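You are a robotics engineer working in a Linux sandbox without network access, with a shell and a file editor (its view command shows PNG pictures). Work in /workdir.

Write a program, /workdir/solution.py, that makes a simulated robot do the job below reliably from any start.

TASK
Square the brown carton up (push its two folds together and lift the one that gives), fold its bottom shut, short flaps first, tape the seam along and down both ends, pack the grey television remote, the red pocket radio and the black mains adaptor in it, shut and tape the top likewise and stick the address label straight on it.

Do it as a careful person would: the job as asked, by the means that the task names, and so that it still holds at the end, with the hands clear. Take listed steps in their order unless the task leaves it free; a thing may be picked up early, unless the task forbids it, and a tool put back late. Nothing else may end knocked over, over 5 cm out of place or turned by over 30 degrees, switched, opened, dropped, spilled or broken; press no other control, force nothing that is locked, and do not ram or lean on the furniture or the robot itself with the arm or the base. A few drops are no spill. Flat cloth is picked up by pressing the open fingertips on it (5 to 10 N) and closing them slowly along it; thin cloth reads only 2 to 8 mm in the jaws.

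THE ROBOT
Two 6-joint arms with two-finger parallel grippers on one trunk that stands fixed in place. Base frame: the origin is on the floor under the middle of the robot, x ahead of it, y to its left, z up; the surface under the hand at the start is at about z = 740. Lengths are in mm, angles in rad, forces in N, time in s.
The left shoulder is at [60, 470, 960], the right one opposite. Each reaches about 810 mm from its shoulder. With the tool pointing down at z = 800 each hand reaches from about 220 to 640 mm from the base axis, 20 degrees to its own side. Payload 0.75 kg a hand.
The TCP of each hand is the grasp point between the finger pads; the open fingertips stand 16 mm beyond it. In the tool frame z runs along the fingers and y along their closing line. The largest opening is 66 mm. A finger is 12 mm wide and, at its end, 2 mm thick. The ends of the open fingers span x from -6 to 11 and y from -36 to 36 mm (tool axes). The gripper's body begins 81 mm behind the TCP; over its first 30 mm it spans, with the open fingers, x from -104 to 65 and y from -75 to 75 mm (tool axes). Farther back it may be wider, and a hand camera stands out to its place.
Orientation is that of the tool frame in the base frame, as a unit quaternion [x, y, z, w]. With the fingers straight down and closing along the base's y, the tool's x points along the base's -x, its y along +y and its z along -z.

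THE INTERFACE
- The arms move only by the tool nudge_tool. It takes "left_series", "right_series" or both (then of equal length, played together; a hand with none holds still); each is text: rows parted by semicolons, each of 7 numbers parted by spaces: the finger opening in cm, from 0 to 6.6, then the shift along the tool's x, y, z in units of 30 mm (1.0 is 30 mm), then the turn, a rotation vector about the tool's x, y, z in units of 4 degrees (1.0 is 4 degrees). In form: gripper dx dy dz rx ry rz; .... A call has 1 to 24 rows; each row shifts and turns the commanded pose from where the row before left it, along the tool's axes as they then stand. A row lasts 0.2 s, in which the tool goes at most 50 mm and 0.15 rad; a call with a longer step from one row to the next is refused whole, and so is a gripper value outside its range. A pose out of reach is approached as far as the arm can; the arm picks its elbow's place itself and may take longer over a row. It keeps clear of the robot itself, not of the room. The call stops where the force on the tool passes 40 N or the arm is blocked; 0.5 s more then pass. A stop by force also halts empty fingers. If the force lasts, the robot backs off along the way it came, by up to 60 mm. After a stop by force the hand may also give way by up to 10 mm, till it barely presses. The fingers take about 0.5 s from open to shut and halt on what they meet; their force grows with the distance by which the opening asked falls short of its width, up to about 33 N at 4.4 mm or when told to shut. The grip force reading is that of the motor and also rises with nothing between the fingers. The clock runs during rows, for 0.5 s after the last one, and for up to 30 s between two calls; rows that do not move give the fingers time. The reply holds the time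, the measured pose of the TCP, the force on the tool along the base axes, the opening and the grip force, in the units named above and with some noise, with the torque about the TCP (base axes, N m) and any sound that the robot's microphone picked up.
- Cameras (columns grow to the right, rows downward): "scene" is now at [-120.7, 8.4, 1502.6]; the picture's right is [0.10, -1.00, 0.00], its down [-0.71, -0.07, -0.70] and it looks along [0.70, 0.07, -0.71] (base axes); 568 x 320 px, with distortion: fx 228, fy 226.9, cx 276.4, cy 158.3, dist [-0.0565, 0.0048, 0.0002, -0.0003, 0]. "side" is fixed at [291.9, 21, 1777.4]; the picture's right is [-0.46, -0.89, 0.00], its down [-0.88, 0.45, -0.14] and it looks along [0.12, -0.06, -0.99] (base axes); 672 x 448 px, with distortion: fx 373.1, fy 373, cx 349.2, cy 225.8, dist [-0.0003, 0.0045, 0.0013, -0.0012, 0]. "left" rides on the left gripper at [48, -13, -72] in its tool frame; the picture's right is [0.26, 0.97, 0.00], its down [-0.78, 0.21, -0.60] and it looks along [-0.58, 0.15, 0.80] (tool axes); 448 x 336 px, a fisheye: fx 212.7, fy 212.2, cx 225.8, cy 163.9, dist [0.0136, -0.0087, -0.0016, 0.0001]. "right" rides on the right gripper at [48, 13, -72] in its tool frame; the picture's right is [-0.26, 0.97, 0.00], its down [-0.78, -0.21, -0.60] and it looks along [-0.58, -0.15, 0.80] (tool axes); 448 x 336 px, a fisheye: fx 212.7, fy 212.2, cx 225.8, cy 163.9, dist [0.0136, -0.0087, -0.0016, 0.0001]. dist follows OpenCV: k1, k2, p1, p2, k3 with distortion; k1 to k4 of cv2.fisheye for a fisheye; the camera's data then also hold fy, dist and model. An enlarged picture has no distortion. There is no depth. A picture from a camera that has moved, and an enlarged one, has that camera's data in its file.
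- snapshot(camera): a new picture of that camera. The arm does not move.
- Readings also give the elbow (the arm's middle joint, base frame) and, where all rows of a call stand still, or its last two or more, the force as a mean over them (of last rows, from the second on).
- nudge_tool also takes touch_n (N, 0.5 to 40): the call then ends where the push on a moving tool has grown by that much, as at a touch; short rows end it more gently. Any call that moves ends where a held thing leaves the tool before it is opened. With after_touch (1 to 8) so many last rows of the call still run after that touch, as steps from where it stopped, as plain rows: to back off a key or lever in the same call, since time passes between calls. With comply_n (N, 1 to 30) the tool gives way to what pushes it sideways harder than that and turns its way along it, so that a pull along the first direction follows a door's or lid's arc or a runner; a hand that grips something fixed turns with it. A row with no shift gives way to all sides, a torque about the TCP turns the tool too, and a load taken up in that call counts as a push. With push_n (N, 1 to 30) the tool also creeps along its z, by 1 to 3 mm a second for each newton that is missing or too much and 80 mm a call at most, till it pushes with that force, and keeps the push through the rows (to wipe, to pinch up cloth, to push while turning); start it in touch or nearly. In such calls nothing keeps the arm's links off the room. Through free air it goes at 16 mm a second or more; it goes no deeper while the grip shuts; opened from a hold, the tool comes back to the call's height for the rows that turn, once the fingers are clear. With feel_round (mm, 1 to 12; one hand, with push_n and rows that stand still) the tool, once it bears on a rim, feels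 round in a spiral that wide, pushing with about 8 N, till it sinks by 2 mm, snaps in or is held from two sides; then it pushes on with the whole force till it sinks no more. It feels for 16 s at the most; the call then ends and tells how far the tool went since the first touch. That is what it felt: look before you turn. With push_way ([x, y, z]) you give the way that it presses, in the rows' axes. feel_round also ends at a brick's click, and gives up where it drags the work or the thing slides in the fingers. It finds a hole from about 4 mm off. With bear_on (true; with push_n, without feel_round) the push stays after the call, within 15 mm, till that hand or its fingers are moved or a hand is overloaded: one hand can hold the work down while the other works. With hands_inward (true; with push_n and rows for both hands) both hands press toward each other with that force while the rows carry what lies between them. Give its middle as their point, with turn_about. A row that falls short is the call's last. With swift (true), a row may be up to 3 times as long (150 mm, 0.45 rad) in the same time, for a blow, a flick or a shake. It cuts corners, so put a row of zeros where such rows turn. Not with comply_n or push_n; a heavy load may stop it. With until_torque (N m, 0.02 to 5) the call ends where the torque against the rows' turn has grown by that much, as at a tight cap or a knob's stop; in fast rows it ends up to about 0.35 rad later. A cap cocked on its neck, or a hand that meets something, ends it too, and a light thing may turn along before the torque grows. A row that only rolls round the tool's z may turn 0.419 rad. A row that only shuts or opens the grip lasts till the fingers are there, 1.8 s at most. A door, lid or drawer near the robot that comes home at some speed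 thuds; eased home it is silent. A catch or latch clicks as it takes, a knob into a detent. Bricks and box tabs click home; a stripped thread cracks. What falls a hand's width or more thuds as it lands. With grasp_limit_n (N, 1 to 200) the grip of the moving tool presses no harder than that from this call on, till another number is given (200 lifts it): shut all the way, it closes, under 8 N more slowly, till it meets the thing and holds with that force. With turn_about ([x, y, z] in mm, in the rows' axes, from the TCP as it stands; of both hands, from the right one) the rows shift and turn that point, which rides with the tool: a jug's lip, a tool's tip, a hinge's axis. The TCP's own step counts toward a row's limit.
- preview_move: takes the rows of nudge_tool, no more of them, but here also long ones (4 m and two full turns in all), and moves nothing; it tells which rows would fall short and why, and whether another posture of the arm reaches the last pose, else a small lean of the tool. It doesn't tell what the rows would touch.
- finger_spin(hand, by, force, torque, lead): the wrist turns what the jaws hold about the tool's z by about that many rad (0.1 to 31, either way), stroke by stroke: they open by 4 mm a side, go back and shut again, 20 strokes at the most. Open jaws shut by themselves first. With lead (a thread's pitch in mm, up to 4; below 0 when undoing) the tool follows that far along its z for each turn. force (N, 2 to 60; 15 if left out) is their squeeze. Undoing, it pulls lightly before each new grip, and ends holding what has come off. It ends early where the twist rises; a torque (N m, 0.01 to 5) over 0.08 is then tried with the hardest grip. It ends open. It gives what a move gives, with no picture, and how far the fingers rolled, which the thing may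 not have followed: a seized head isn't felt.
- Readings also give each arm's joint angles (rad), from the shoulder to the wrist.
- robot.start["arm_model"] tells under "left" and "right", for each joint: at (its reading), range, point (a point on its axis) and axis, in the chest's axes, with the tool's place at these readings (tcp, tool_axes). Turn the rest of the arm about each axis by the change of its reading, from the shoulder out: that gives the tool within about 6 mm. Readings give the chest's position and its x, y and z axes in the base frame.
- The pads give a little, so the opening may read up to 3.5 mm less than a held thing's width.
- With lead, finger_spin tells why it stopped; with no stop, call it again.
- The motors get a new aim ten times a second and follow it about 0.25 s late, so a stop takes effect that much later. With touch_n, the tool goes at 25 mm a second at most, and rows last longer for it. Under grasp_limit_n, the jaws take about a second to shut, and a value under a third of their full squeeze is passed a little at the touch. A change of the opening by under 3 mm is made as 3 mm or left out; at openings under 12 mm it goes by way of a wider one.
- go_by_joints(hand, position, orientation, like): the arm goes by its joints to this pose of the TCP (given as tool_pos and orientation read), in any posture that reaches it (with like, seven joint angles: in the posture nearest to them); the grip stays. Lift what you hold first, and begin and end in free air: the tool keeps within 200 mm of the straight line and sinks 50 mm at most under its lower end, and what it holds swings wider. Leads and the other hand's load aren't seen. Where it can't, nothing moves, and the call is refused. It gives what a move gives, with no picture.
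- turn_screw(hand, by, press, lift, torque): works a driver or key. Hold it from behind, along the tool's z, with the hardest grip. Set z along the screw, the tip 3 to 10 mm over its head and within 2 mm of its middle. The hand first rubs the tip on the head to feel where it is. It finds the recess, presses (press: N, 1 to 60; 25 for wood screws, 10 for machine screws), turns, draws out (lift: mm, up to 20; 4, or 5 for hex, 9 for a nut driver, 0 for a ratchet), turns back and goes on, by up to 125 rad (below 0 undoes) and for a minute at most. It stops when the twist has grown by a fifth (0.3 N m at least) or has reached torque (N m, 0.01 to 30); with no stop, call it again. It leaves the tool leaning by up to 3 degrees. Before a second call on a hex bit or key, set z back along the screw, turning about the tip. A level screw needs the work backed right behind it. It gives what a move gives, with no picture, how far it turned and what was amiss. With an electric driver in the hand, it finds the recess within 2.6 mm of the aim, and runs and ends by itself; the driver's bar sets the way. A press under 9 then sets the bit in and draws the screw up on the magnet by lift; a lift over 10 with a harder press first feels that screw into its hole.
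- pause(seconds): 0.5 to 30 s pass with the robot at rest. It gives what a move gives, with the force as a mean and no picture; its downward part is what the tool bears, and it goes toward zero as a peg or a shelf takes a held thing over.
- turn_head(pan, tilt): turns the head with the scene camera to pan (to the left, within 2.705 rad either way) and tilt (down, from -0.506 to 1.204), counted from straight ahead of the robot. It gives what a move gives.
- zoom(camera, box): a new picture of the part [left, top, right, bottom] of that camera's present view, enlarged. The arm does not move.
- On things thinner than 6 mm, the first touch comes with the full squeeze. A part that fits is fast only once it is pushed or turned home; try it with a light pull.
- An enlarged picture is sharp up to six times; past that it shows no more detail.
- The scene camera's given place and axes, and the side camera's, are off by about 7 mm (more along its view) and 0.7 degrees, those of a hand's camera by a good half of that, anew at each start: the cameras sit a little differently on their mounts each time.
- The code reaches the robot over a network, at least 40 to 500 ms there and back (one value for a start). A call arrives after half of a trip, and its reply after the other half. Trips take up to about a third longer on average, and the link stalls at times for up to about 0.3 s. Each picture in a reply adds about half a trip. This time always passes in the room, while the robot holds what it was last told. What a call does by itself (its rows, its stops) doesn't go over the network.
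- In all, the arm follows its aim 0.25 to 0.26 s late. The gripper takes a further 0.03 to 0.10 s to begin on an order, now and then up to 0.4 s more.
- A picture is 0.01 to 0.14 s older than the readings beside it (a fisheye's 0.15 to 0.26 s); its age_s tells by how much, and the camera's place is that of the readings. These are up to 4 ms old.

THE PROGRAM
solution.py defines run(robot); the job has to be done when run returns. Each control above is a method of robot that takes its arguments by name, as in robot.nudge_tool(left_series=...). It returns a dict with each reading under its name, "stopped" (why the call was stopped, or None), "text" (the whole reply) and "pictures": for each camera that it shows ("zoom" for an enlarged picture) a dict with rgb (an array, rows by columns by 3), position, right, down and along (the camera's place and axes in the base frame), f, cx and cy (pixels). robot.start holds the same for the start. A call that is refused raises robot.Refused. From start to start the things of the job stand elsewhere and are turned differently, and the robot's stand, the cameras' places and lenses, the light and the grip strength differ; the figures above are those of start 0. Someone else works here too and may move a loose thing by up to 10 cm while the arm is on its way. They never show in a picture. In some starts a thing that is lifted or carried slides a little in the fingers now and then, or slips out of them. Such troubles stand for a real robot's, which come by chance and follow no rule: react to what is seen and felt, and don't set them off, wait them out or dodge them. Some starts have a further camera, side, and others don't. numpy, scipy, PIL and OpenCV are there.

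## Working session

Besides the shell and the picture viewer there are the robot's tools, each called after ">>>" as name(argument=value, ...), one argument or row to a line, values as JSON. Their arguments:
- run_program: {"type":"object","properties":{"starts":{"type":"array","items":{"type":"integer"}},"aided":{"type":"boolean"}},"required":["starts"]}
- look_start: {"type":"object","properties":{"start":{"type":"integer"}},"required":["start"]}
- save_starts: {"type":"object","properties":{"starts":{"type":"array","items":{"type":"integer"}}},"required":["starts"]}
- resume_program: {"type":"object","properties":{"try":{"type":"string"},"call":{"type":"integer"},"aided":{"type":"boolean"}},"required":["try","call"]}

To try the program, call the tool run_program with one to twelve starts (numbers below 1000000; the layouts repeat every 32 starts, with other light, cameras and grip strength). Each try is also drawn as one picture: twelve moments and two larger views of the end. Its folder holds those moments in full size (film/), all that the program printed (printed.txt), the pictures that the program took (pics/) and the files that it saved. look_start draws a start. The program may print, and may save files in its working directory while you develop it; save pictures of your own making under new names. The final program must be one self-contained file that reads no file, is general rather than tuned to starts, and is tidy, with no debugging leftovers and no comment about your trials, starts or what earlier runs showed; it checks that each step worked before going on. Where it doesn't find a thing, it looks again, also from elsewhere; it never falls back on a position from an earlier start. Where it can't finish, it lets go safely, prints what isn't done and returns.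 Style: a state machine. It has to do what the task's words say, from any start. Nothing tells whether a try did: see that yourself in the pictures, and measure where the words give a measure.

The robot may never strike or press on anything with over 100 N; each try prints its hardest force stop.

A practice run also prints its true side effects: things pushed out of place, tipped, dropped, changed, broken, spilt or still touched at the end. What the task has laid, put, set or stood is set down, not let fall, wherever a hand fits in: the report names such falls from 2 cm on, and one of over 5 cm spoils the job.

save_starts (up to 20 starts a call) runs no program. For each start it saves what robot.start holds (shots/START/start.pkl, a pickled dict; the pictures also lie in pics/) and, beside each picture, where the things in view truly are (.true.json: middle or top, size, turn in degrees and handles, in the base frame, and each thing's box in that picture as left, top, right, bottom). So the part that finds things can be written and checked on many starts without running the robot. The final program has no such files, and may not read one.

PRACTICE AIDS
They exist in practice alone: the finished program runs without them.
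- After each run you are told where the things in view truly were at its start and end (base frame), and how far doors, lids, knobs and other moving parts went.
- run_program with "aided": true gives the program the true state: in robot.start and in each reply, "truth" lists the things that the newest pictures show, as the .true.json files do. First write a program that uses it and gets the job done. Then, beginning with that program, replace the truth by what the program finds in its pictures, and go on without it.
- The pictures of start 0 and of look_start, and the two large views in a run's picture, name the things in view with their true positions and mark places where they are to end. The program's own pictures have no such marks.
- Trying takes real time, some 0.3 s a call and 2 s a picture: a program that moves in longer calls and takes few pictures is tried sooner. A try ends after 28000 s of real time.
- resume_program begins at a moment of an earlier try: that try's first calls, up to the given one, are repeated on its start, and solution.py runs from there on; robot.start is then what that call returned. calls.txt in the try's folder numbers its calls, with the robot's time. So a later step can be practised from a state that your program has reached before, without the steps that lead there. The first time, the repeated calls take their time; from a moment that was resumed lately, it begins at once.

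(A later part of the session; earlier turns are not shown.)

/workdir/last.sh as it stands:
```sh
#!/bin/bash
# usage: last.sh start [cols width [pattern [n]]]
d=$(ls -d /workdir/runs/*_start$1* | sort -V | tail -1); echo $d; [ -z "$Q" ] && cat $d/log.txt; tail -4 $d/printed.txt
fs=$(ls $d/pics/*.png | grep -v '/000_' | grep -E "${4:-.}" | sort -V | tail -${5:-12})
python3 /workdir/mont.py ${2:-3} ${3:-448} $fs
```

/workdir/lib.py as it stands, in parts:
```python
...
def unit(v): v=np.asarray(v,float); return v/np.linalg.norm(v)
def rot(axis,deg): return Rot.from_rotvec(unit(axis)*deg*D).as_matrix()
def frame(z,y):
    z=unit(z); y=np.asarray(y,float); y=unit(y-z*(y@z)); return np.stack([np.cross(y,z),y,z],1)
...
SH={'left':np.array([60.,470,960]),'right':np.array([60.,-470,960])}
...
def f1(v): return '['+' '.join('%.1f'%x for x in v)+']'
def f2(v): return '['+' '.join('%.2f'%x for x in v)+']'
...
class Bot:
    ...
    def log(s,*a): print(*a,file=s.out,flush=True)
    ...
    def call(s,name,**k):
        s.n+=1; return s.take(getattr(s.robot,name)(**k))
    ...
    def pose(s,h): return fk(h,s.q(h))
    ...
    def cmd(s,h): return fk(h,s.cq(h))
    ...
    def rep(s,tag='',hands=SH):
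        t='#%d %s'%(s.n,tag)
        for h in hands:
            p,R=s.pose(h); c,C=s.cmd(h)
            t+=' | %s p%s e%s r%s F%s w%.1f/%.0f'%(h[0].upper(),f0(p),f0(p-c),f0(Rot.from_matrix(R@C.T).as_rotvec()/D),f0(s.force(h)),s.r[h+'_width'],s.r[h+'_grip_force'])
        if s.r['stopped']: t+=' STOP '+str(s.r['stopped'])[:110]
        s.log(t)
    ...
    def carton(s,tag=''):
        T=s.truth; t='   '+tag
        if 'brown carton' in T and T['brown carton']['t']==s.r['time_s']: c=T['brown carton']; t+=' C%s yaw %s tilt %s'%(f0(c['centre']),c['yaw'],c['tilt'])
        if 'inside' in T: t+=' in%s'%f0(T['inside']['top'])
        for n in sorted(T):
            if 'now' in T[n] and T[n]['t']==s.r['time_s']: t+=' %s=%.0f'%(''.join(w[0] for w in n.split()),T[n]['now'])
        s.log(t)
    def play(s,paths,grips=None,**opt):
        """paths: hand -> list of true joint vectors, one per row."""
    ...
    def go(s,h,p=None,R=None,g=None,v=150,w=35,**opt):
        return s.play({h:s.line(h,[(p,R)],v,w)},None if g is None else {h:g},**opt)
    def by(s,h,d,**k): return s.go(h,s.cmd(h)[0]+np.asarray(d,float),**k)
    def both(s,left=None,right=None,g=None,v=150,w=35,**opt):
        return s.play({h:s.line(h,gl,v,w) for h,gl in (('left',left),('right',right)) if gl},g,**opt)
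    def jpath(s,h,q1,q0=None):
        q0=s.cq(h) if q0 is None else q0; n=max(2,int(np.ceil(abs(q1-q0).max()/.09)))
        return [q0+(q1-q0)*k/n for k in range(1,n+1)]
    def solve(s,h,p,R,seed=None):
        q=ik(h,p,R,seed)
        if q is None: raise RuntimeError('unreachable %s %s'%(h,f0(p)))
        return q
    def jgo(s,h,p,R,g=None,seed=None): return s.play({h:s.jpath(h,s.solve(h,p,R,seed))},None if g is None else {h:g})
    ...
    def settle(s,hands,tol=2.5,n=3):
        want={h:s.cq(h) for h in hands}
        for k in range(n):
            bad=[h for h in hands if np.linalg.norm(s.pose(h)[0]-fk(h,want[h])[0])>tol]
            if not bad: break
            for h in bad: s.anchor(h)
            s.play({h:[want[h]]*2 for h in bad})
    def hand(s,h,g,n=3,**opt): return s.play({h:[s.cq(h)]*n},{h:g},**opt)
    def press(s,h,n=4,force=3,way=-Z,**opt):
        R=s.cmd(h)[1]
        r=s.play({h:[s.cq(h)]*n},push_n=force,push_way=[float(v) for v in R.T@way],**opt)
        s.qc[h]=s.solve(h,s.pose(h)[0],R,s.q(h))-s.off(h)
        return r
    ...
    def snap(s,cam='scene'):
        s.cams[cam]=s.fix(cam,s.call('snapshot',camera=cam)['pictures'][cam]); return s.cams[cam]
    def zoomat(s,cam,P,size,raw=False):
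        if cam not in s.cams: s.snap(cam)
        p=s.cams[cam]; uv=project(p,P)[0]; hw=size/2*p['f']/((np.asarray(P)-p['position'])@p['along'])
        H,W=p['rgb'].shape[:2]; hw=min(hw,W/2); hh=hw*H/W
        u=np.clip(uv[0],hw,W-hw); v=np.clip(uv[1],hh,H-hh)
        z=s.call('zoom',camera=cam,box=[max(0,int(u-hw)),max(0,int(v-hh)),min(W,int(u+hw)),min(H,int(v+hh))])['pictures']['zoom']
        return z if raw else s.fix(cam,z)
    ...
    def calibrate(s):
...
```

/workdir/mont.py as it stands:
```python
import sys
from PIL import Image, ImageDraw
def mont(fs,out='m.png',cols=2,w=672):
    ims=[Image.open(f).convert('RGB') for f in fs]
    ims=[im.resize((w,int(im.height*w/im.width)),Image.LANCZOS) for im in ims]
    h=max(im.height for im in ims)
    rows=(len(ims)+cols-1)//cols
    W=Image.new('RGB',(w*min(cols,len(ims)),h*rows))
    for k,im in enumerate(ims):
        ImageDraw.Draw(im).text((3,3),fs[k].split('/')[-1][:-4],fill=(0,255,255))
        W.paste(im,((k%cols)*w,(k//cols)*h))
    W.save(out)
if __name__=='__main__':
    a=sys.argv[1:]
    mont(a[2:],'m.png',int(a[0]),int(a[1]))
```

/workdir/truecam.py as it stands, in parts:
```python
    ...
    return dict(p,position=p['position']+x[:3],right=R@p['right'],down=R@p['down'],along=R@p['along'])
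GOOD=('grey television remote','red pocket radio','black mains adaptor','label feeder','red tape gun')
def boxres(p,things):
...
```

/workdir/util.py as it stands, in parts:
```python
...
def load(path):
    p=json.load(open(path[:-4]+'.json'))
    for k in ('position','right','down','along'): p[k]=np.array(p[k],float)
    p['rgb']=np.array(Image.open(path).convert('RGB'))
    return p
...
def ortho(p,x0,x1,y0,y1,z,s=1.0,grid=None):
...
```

View /workdir/m.png

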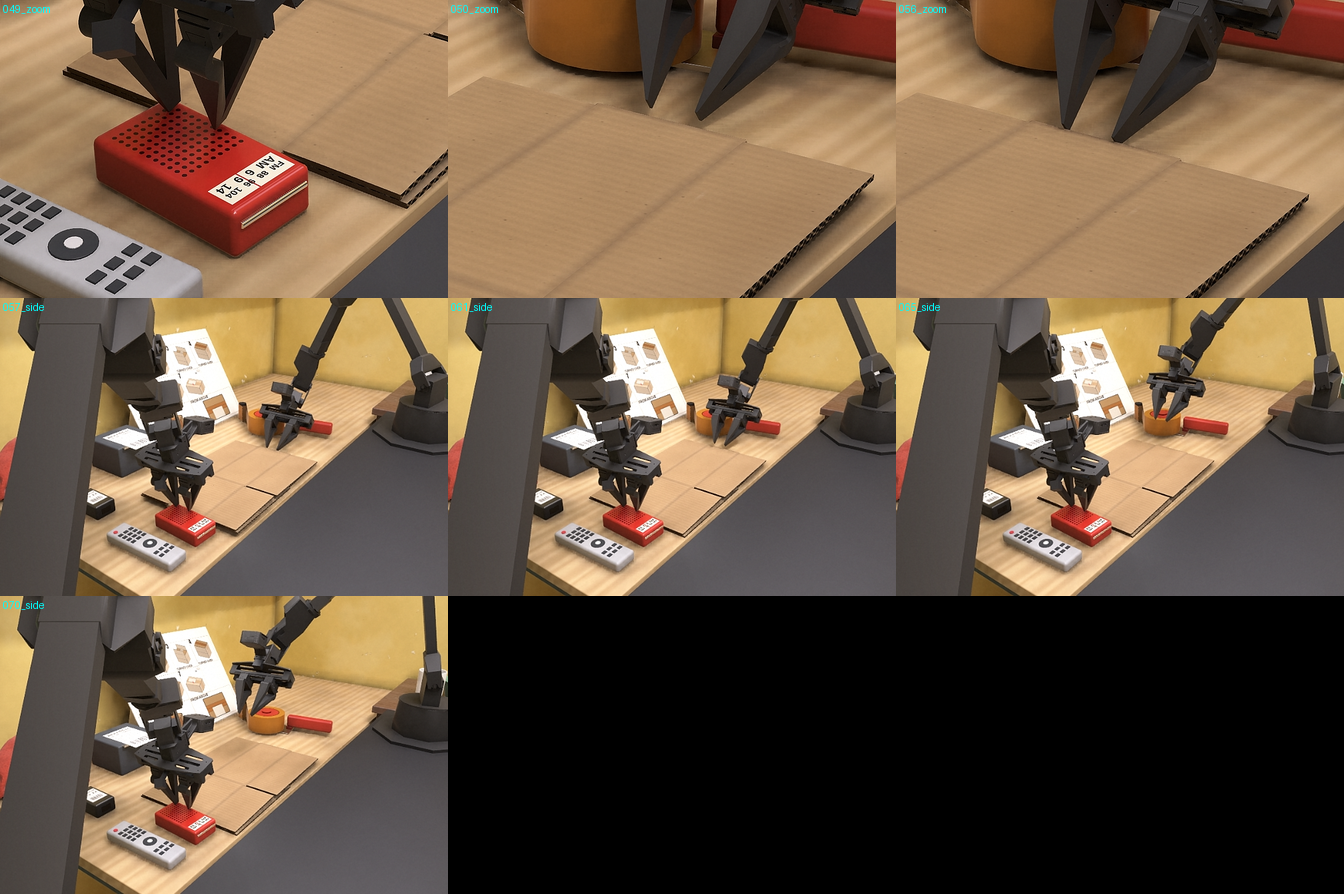

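```bash
cd /workdir; python3 -c "
from util import *
ims=[]
for i in range(28):
    p=load(f'shots/{i}/pics/000_scene.png')
    a=ortho(p,150,800,-680,300,742,0.34,100); I=Image.fromarray(a); ImageDraw.Draw(I).text((160,200),str(i),fill=(255,255,0)); ims.append(np.array(I))
Image.fromarray(np.vstack([np.hstack(ims[k:k+4]) for k in range(0,28,4)])).save('m.png')
"; grep -E "remote|radio|adaptor" summary.txt | sed -E 's/^ +[a-z]+ [a-z]+ ([a-z]{3})[a-z]* \[([-0-9]+)\.0, ([-0-9]+)\.0.*\] (-?[0-9]+)\.0 \[.*/\1(\2,\3,\4)/' | paste - - - | nl -v0 | tr -s ' \t' ' ' | paste - -
```

```text
 0 rem(340,175,-90) rad(320,92,-90) ada(495,130,-90)	 1 rem(407,142,93) rad(424,43,-76) ada(537,67,-88)
 2 rem(343,180,-81) rad(372,88,79) ada(520,129,-57)	 3 rem(417,143,-85) rad(316,44,-55) ada(553,102,-99)
 4 rem(452,122,-91) rad(473,46,-102) ada(596,50,-72)	 5 rem(375,76,-89) rad(346,-6,73) ada(569,22,-122)
 6 rem(426,89,80) rad(387,-11,-62) ada(614,48,-89)	 7 rem(381,180,84) rad(326,81,-87) ada(565,110,-96)
 8 rem(369,126,-92) rad(408,39,-96) ada(562,104,-114)	 9 rem(340,175,-90) rad(357,93,-104) ada(541,152,-108)
 10 rem(456,78,-86) rad(383,-16,-91) ada(601,52,-84)	 11 rem(340,175,-90) rad(337,90,-82) ada(495,130,-90)
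 12 rem(357,114,-92) rad(337,37,-86) ada(541,74,-116)	 13 rem(367,111,-88) rad(323,44,89) ada(545,80,-90)
 14 rem(407,176,-90) rad(334,85,-76) ada(574,146,-93)	 15 rem(422,112,-86) rad(425,38,-86) ada(583,98,-69)
 16 rem(366,145,77) rad(422,37,66) ada(557,111,-58)	 17 rem(378,126,-91) rad(431,42,-82) ada(572,71,-98)
 18 rem(340,177,-89) rad(368,96,84) ada(533,150,-121)	 19 rem(370,162,-86) rad(338,87,-89) ada(530,140,-77)
 20 rem(340,175,-90) rad(382,88,63) ada(502,133,-91)	 21 rem(371,7,-94) rad(337,-72,-85) ada(515,-49,-111)
 22 rem(403,121,-95) rad(371,48,-89) ada(567,48,-75)	 23 rem(390,25,-90) rad(359,-78,-80) ada(545,-20,-90)
 24 rem(438,138,-83) rad(470,31,-96) ada(625,65,-74)	 25 rem(367,118,-88) rad(407,29,-85) ada(547,107,-103)
 26 rem(372,134,102) rad(396,36,-89) ada(556,48,-99)	 27 rem(361,150,105) rad(366,32,83) ada(527,80,-95)
 28 rem(390,125,-90) rad(370,42,-90) ada(545,80,-90)	 29 rem(390,125,-90) rad(370,42,-90) ada(545,80,-90)
 30 rem(390,125,-90) rad(370,42,-90) ada(545,80,-90)	 31 rem(390,125,-90) rad(370,42,-90) ada(545,80,-90)
```

View /workdir/m.png

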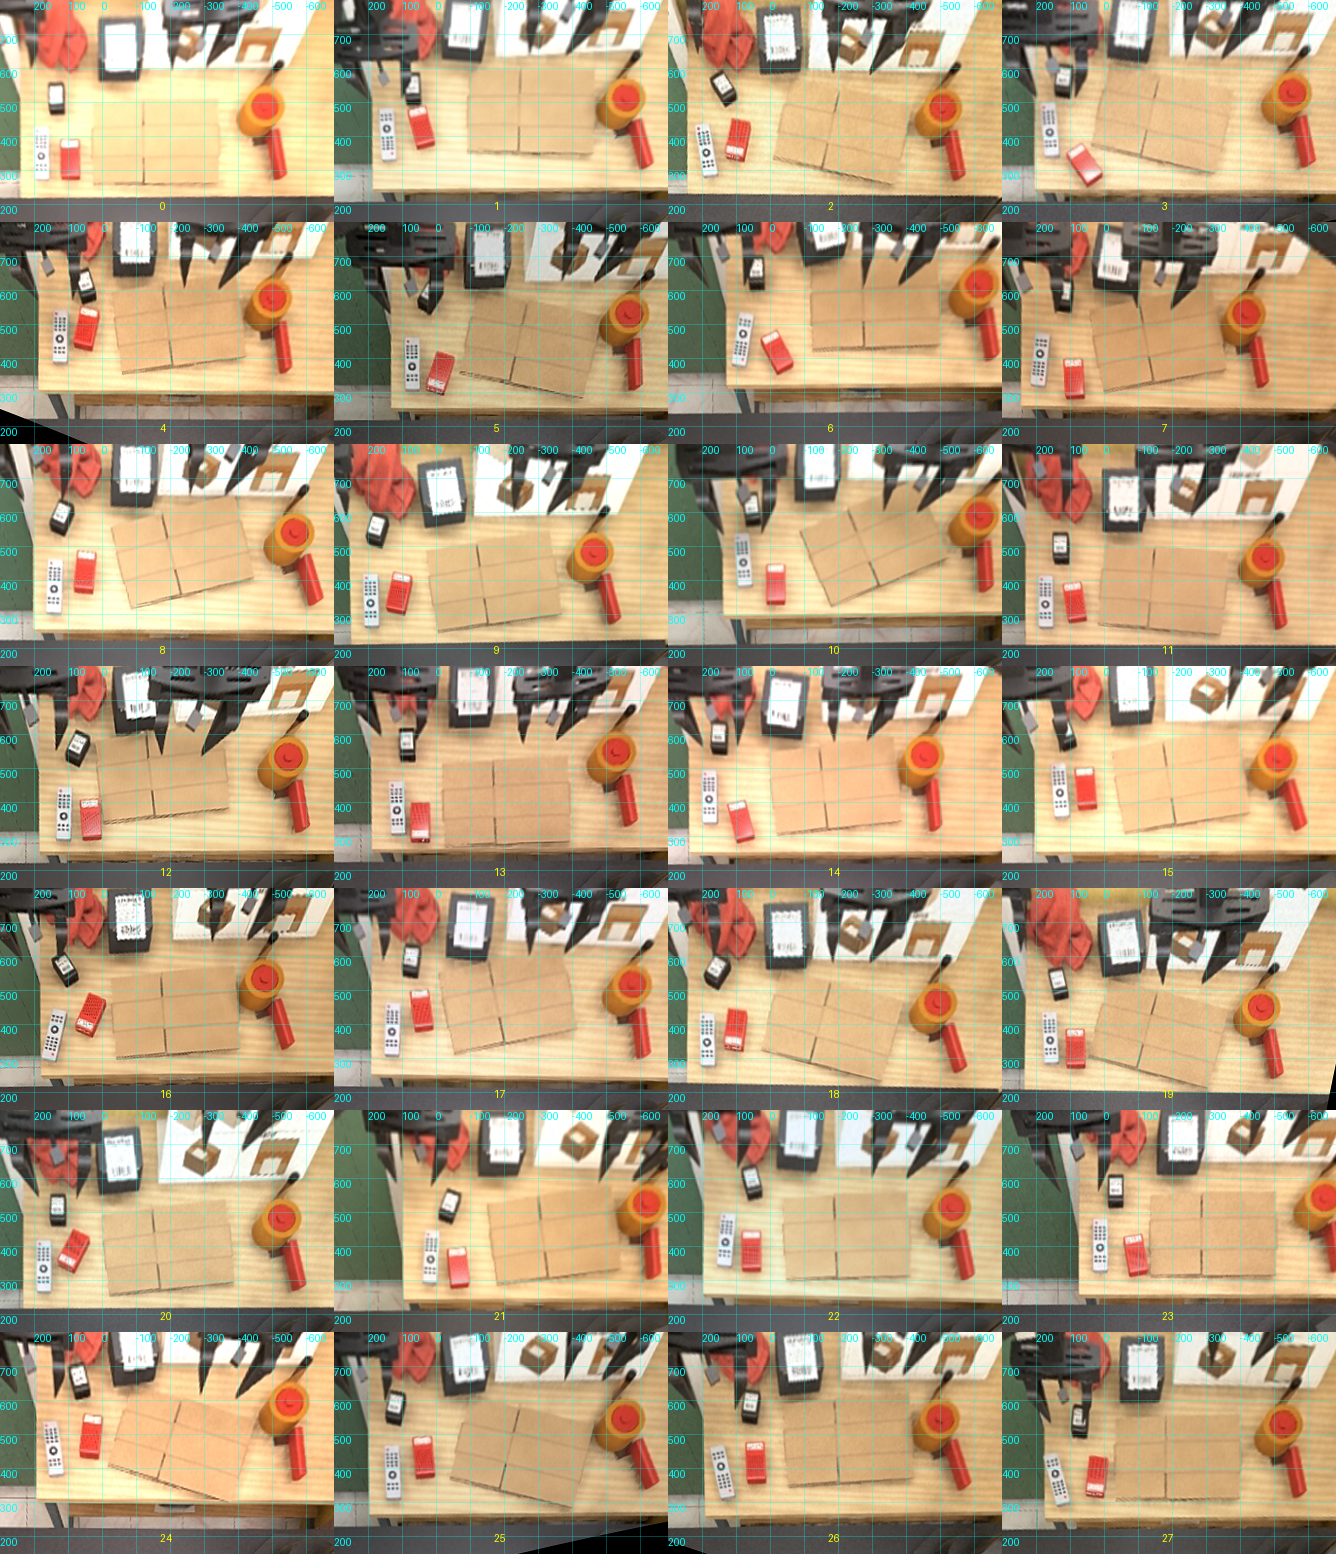

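```bash
cd /workdir; cat > exp1.py <<'E'
from lib import *
def tipped(p,R): return p-16*R[:,2]
def square(b):
    c=b.truth['inside']; yaw=c['yaw']+90
    ex=rot(Z,yaw)@X; ey=rot(Z,yaw)@Y
    C=np.array(c['top'],float)+40*ex; C[2]=740
    LF=C+110*ey; RF=C-260*ey
    RL=frame(-Z*np.cos(15*D)-ey*np.sin(15*D),ex)
    RR=frame(-Z*np.cos(12*D)+ey*np.sin(12*D),ex)
    b.play({'left':b.jpath('left',b.solve('left',tipped(LF+14*ey+70*Z,RL),RL)),'right':b.jpath('right',b.solve('right',tipped(RF-15*ey+70*Z,RR),RR))},{'left':36,'right':36}); b.rep('above')
    b.both([(tipped(LF+14*ey+15*Z,RL),RL)],[(tipped(RF-15*ey+15*Z,RR),RR)]); b.rep('near')
    for h in SH:
        b.press(h,8); b.rep('touch',[h]); p,R=b.pose(h); b.log('tip',f1(p+16*R[:,2]))
    b.by('right',36*ey,v=30); b.rep('rin'); b.carton()
    b.zoomat('side',RF,250)
    p0=b.cmd('right')[0]
    for a in (4,8,15,30,45,60,75,90,105,120):
        b.go('right',p0+150*(1-np.cos(a*D))*ey+150*np.sin(a*D)*Z*(1 if a<20 else .9),v=60); b.rep('arc%d'%a); b.carton()
        if a in (15,45,90,120): b.snap('side')
    b.by('right',-50*ey,v=40); b.carton()
    b.by('right',-50*ey,v=40); b.carton()
    b.call('pause',seconds=3); b.snap('side'); b.carton()
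def gunframe(b):
    t=b.truth['red tape gun']; G=rot(Z,t['yaw']); return np.array(t['centre'],float),G
def gun(b):
    b.zoomat('scene',(450,-500,770),500)
    c,G=gunframe(b); u,v,w=G.T
    P=c-52*u-17*v; P[2]=760
    R=frame(-Z,v)
    b.jgo('right',P+90*Z,R); b.by('right',-50*Z); b.settle(['right']); b.by('right',-40*Z,v=60); b.settle(['right']); b.rep('at',['right']); b.zoomat('side',P,350)
    b.hand('right',0,4); b.rep('grip',['right']); b.log(b.truth['red tape gun'])
    b.by('right',100*Z,v=80); b.rep('lift',['right']); b.zoomat('side',P+100*Z,400); b.log(b.truth['red tape gun']); b.snap('right')
    # upright: roller down, tool z along +y
    for k,R1 in enumerate([frame(unit([.7,.7,0]),unit([.7,-.7,0]))]):
        q=b.solve('right',np.array([400,-330,1040.]),R1); b.log(f2(q),f2(b.q('right')))
        b.play({'right':b.jpath('right',q)}); b.rep('up',['right']); b.snap('side'); b.log(b.truth['red tape gun']); b.snap('right'); b.zoomat('scene',(400,-330,950),500)
E
cat > solution.py <<'E'
import sys; sys.path.insert(0,'/workdir')
from exp1 import *
def run(robot):
    b=Bot(robot,500); b.calibrate(); b.snap('side')
    if b.start==29: square(b)
    else: gun(b)
E
```

```text
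(no output)
```

>>> run_program(
  starts=[29,22],
  aided=true,
)

```text
start 29: the program ran to its end; ended at 81 s after 56 calls; force stops 0; side effects: parcel is still touched; picture: runs/009_start29/film.png
truly, at the start (base frame, mm): brown carton middle [425.0, -130.0, 742.0], turned -90.0 degrees; grey television remote middle [390.0, 125.0, 750.0], turned -90.0 degrees; brown carton inside top [385.0, -130.0, 818.0], turned -90.0 degrees; red pocket radio middle [370.0, 42.0, 754.0], turned -90.0 degrees; black mains adaptor middle [545.0, 80.0, 755.0], turned -90.0 degrees; address label middle [629.0, -100.0, 815.0], turned -90.0 degrees; brown carton left bottom flap middle [345.0, -95.0, 748.0], turned to 0.0 degrees (shut 90.0, open 0.0); brown carton front bottom flap middle [341.0, -130.0, 742.0], turned to 0.0 degrees (shut 90.0, open 0.0); brown carton left wall middle [425.0, -95.0, 748.0], turned to 2.0 degrees (shut 90.0, open 0.0); brown carton back bottom flap middle [341.0, -280.0, 751.0], turned to 0.0 degrees (shut 90.0, open 0.0); brown carton back wall middle [425.0, -280.0, 751.0], turned to 178.0 degrees (shut 90.0, open 0.0); brown carton right bottom flap middle [345.0, -315.0, 744.0], turned to -0.0 degrees (shut 90.0, open 0.0); brown carton left top flap middle [505.0, -95.0, 748.0], turned to 0.0 degrees (shut 90.0, open 0.0); brown carton front top flap middle [509.0, -130.0, 742.0], turned to 0.0 degrees (shut 90.0, open 0.0); brown carton back top flap middle [509.0, -280.0, 751.0], turned to 0.0 degrees (shut 90.0, open 0.0); label feeder middle [655.0, -100.0, 777.0], turned -90.0 degrees
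truly, at the end (base frame, mm): brown carton middle [427.0, -122.0, 744.0], turned -92.0 degrees; grey television remote middle [390.0, 125.0, 750.0], turned -90.0 degrees; brown carton inside top [388.0, -122.0, 821.0], turned -92.0 degrees; red pocket radio middle [309.0, 48.0, 754.0], turned -88.0 degrees; black mains adaptor middle [545.0, 80.0, 755.0], turned -90.0 degrees; address label middle [629.0, -100.0, 815.0], turned -90.0 degrees; brown carton left wall middle [429.0, -87.0, 752.0], turned to 2.0 degrees (shut 90.0, open 0.0); brown carton left bottom flap middle [349.0, -84.0, 752.0], turned to 0.0 degrees (shut 90.0, open 0.0); brown carton left top flap middle [508.0, -90.0, 752.0], turned to 0.0 degrees (shut 90.0, open 0.0); brown carton back wall middle [422.0, -272.0, 750.0], turned to 178.0 degrees (shut 90.0, open 0.0); brown carton front bottom flap middle [344.0, -119.0, 744.0], turned to -0.0 degrees (shut 90.0, open 0.0); brown carton front top flap middle [511.0, -125.0, 744.0], turned to -0.0 degrees (shut 90.0, open 0.0); brown carton back bottom flap middle [338.0, -269.0, 750.0], turned to 0.0 degrees (shut 90.0, open 0.0); brown carton back top flap middle [506.0, -275.0, 750.0], turned to 0.0 degrees (shut 90.0, open 0.0); brown carton right bottom flap middle [341.0, -304.0, 743.0], turned to 0.0 degrees (shut 90.0, open 0.0); label feeder middle [655.0, -100.0, 777.0], turned -90.0 degrees
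truly, parts that move: brown carton left bottom flap turns from 90 (shut) to 0 (open) degrees: 0 at the start, 0 to 0 on the way, 0 at the end; brown carton front bottom flap turns from 90 (shut) to 0 (open) degrees: 0 at the start, 0 to 0 on the way, -0 at the end; brown carton left wall turns from 90 (shut) to 0 (open) degrees: 2 at the start, 2 to 2 on the way, 2 at the end; brown carton back bottom flap turns from 90 (shut) to 0 (open) degrees: 0 at the start, 0 to 0 on the way, 0 at the end; brown carton back wall turns from 90 (shut) to 0 (open) degrees: 178 at the start, 178 to 178 on the way, 178 at the end; brown carton right bottom flap turns from 90 (shut) to 0 (open) degrees: -0 at the start, -0 to -0 on the way, 0 at the end; brown carton left top flap turns from 90 (shut) to 0 (open) degrees: 0 at the start, 0 to 0 on the way, 0 at the end; brown carton front top flap turns from 90 (shut) to 0 (open) degrees: 0 at the start, 0 to 0 on the way, -0 at the end

start 22: the program ran to its end; ended at 84 s after 47 calls; force stops 0; side effects: parcel gun is still touched; picture: runs/009_start22/film.png
truly, at the start (base frame, mm): brown carton middle [422.0, -155.0, 742.0], turned -87.0 degrees; grey television remote middle [403.0, 121.0, 750.0], turned -95.0 degrees; brown carton inside top [382.0, -157.0, 818.0], turned -87.0 degrees; red pocket radio middle [371.0, 48.0, 754.0], turned -89.0 degrees; black mains adaptor middle [567.0, 48.0, 755.0], turned -75.0 degrees; address label middle [642.0, -84.0, 815.0], turned -94.0 degrees; brown carton back bottom flap middle [345.0, -308.0, 751.0], turned to 0.0 degrees (shut 90.0, open 0.0); brown carton front bottom flap middle [338.0, -159.0, 742.0], turned to 0.0 degrees (shut 90.0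, open 0.0); brown carton back wall middle [429.0, -304.0, 751.0], turned to 178.0 degrees (shut 90.0, open 0.0); brown carton left bottom flap middle [340.0, -123.0, 748.0], turned to 0.0 degrees (shut 90.0, open 0.0); brown carton right bottom flap middle [351.0, -343.0, 744.0], turned to -0.0 degrees (shut 90.0, open 0.0); brown carton left wall middle [420.0, -120.0, 748.0], turned to 2.0 degrees (shut 90.0, open 0.0); brown carton right wall middle [430.0, -340.0, 744.0], turned to 2.0 degrees (shut 90.0, open 0.0); brown carton back top flap middle [513.0, -300.0, 751.0], turned to 0.0 degrees (shut 90.0, open 0.0); brown carton front top flap middle [505.0, -151.0, 742.0], turned to 0.0 degrees (shut 90.0, open 0.0); brown carton left top flap middle [500.0, -116.0, 748.0], turned to 0.0 degrees (shut 90.0, open 0.0)
truly, at the end (base frame, mm): brown carton middle [422.0, -155.0, 742.0], turned -87.0 degrees; grey television remote middle [403.0, 121.0, 750.0], turned -95.0 degrees; brown carton inside top [382.0, -157.0, 818.0], turned -87.0 degrees; red pocket radio middle [371.0, 48.0, 754.0], turned -89.0 degrees; black mains adaptor middle [567.0, 48.0, 755.0], turned -75.0 degrees; address label middle [642.0, -84.0, 815.0], turned -94.0 degrees; red tape gun middle [422.0, -332.0, 967.0], turned 49.0 degrees; brown carton back wall middle [429.0, -304.0, 751.0], turned to 178.0 degrees (shut 90.0, open 0.0); brown carton back bottom flap middle [345.0, -308.0, 751.0], turned to 0.0 degrees (shut 90.0, open 0.0); brown carton right wall middle [430.0, -340.0, 744.0], turned to 2.0 degrees (shut 90.0, open 0.0); brown carton right bottom flap middle [351.0, -343.0, 744.0], turned to -0.0 degrees (shut 90.0, open 0.0); brown carton back top flap middle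 [513.0, -300.0, 751.0], turned to 0.0 degrees (shut 90.0, open 0.0); brown carton right top flap middle [510.0, -336.0, 744.0], turned to -0.0 degrees (shut 90.0, open 0.0); brown carton front bottom flap middle [338.0, -159.0, 742.0], turned to 0.0 degrees (shut 90.0, open 0.0); brown carton left wall middle [420.0, -120.0, 748.0], turned to 2.0 degrees (shut 90.0, open 0.0); brown carton left bottom flap middle [340.0, -123.0, 748.0], turned to 0.0 degrees (shut 90.0, open 0.0)
truly, parts that move: brown carton back bottom flap turns from 90 (shut) to 0 (open) degrees: 0 at the start, 0 to 0 on the way, 0 at the end; brown carton front bottom flap turns from 90 (shut) to 0 (open) degrees: 0 at the start, 0 to 0 on the way, 0 at the end; brown carton back wall turns from 90 (shut) to 0 (open) degrees: 178 at the start, 178 to 178 on the way, 178 at the end; brown carton left bottom flap turns from 90 (shut) to 0 (open) degrees: 0 at the start, 0 to 0 on the way, 0 at the end; brown carton right bottom flap turns from 90 (shut) to 0 (open) degrees: -0 at the start, -0 to -0 on the way, -0 at the end; brown carton left wall turns from 90 (shut) to 0 (open) degrees: 2 at the start, 2 to 2 on the way, 2 at the end; brown carton right wall turns from 90 (shut) to 0 (open) degrees: 2 at the start, 2 to 2 on the way, 2 at the end; brown carton back top flap turns from 90 (shut) to 0 (open) degrees: 0 at the start, 0 to 0 on the way, 0 at the end
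```

```bash
cd /workdir; ./last.sh 22 3 448 . 6 | tail -n +6; cp m.png m2.png; ./last.sh 29 3 448 'zoom|side' 6 | tail -n +6 | sed 's/bbf.*bw=/bw=/; s/fbf.*lw=/lw=/'
```

```text
#37 at | R p[395 -551 758] e[-1 1 -2] r[0 0 0] F[0 -0 7] w66.0/0
#39 grip | R p[395 -551 758] e[-1 0 -2] r[-0 0 0] F[-1 1 5] w20.0/26
{'name': 'red tape gun', 'centre': [443.0, -523.0, 769.0], 'size': [307.0, 125.0, 58.0], 'yaw': 12.0, 'tilt': 0, 'foot_top_z': [740.0, 798.0], 'handles': [[355.0, -560.0, 769.0]], 't': 67.8}
#40 lift | R p[387 -550 841] e[-9 2 -19] r[1 3 0] F[-0 -0 -14] w19.8/26
{'name': 'red tape gun', 'centre': [435.0, -520.0, 828.0], 'size': [307.0, 125.0, 58.0], 'yaw': 13.0, 'tilt': 26, 'foot_top_z': [731.0, 924.0], 'handles': [[358.0, -555.0, 869.0]], 't': 70.0}
[-0.01 -0.19 2.62 -0.93 -1.09 -2.58] [-0.24 0.21 2.08 -0.00 0.89 -0.45]
#44 up | R p[402 -332 1024] e[2 -2 -16] r[-0 3 -0] F[15 0 -10] w19.8/27
{'name': 'red tape gun', 'centre': [423.0, -332.0, 967.0], 'size': [307.0, 125.0, 58.0], 'yaw': 49.0, 'tilt': 119, 'foot_top_z': [819.0, 1116.0], 'handles': [[379.0, -356.0, 1048.0]], 't': 82.3}
#33 above | L p[428 0 831] e[3 2 5] r[-0 -0 0] F[-9 12 3] w36.1/0 | R p[428 -407 831] e[3 2 6] r[1 -1 1] F[2 -1 6] w36.1/0
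#34 near | L p[429 -4 782] e[4 -2 12] r[-1 -1 0] F[3 -1 5] w36.1/0 | R p[428 -406 778] e[3 3 7] r[1 -1 0] F[4 -0 6] w36.1/0
#35 touch | L p[428 -3 759] e[-0 0 -0] r[-0 -0 0] F[-3 5 6] w36.3/1
tip [428.1 -7.0 743.3]
#36 touch | R p[427 -405 765] e[-0 0 -0] r[1 -0 0] F[1 -1 6] w36.1/0
tip [426.9 -401.9 749.7]
#37 rin | L p[428 -3 759] e[-0 0 -0] r[-0 -0 0] F[-8 9 12] w36.5/2 | R p[425 -372 764] e[-2 -2 -1] r[1 -0 0] F[-12 -4 5] w36.1/0
    C[428 -121 745] yaw -91.0 tilt 2 in[389 -123 822] bw=178 lw=2 rbf=0
#39 arc4 | L p[428 -3 758] e[0 -0 -0] r[-0 -0 0] F[-5 9 10] w36.3/1 | R p[422 -371 764] e[-5 -2 -11] r[1 1 -0] F[-2 -1 -6] w36.3/0
    C[427 -121 745] yaw -92.0 tilt 2 in[388 -123 822] bw=178 lw=2 rbf=0
#40 arc8 | L p[428 -3 758] e[0 -0 -0] r[-0 -0 0] F[-6 9 10] w36.3/1 | R p[419 -370 772] e[-7 -2 -14] r[1 1 -0] F[3 1 -10] w36.1/0
    C[427 -122 744] yaw -92.0 tilt 1 in[388 -122 821] bw=178 lw=2 rbf=0
#41 arc15 | L p[428 -3 759] e[-0 -0 -0] r[-1 -0 0] F[-6 10 11] w36.5/1 | R p[419 -367 787] e[-7 -2 -17] r[0 2 -0] F[-2 -1 -9] w36.1/0
    C[427 -122 744] yaw -92.0 tilt 1 in[388 -122 821] bw=178 lw=2 rbf=0
#43 arc30 | L p[428 -3 759] e[-0 -0 -0] r[-1 -0 0] F[-6 8 10] w36.5/2 | R p[419 -351 817] e[-7 -2 -16] r[0 2 0] F[-2 0 -10] w36.1/0
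    C[427 -122 744] yaw -92.0 tilt 1 in[388 -122 821] bw=178 lw=2 rbf=0
#44 arc45 | L p[428 -3 759] e[-0 -0 -0] r[-1 -0 0] F[-6 8 11] w36.5/2 | R p[422 -328 845] e[-5 -3 -16] r[0 2 0] F[0 -1 -10] w36.1/0
    C[427 -122 744] yaw -92.0 tilt 1 in[388 -122 821] bw=178 lw=2 rbf=0
#46 arc60 | L p[428 -3 759] e[-0 -0 -0] r[-1 -0 0] F[-5 8 11] w36.5/2 | R p[422 -298 866] e[-5 -3 -16] r[0 1 -0] F[-0 -1 -9] w36.1/0
    C[427 -122 744] yaw -92.0 tilt 1 in[388 -122 821] bw=178 lw=2 rbf=0
#47 arc75 | L p[428 -3 759] e[-0 -0 -0] r[-1 -0 0] F[-5 8 12] w36.5/2 | R p[422 -263 886] e[-5 -4 -9] r[0 1 0] F[-4 -3 -6] w36.1/0
    C[427 -122 744] yaw -92.0 tilt 1 in[388 -122 821] bw=178 lw=2 rbf=0
#48 arc90 | L p[428 -3 758] e[-0 -0 -0] r[-0 -0 0] F[-5 7 11] w36.5/2 | R p[424 -224 900] e[-3 -5 -0] r[1 -0 0] F[-12 -8 -2] w36.1/0
    C[427 -122 744] yaw -92.0 tilt 1 in[388 -122 821] bw=178 lw=2 rbf=0
#50 arc105 | L p[428 -3 758] e[-0 -0 -0] r[-0 -0 0] F[-5 8 11] w36.5/2 | R p[424 -185 895] e[-3 -5 -1] r[1 -0 0] F[-13 -8 -2] w36.1/0
    C[427 -122 744] yaw -92.0 tilt 1 in[388 -122 821] bw=178 lw=2 rbf=0
#51 arc120 | L p[428 -3 759] e[0 -1 0] r[-1 -0 0] F[-4 8 11] w36.5/2 | R p[425 -148 882] e[-2 -4 0] r[1 0 0] F[-13 -10 -0] w36.1/0
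    C[427 -122 744] yaw -92.0 tilt 1 in[388 -122 821] bw=178 lw=2 rbf=0
    C[427 -122 744] yaw -92.0 tilt 1 in[388 -122 821] bw=178 lw=2 rbf=0
    C[427 -122 744] yaw -92.0 tilt 1 in[388 -122 821] bw=178 lw=2 rbf=0
    C[427 -122 744] yaw -92.0 tilt 1 in[388 -122 821] bw=178 lw=2 rbf=0
```

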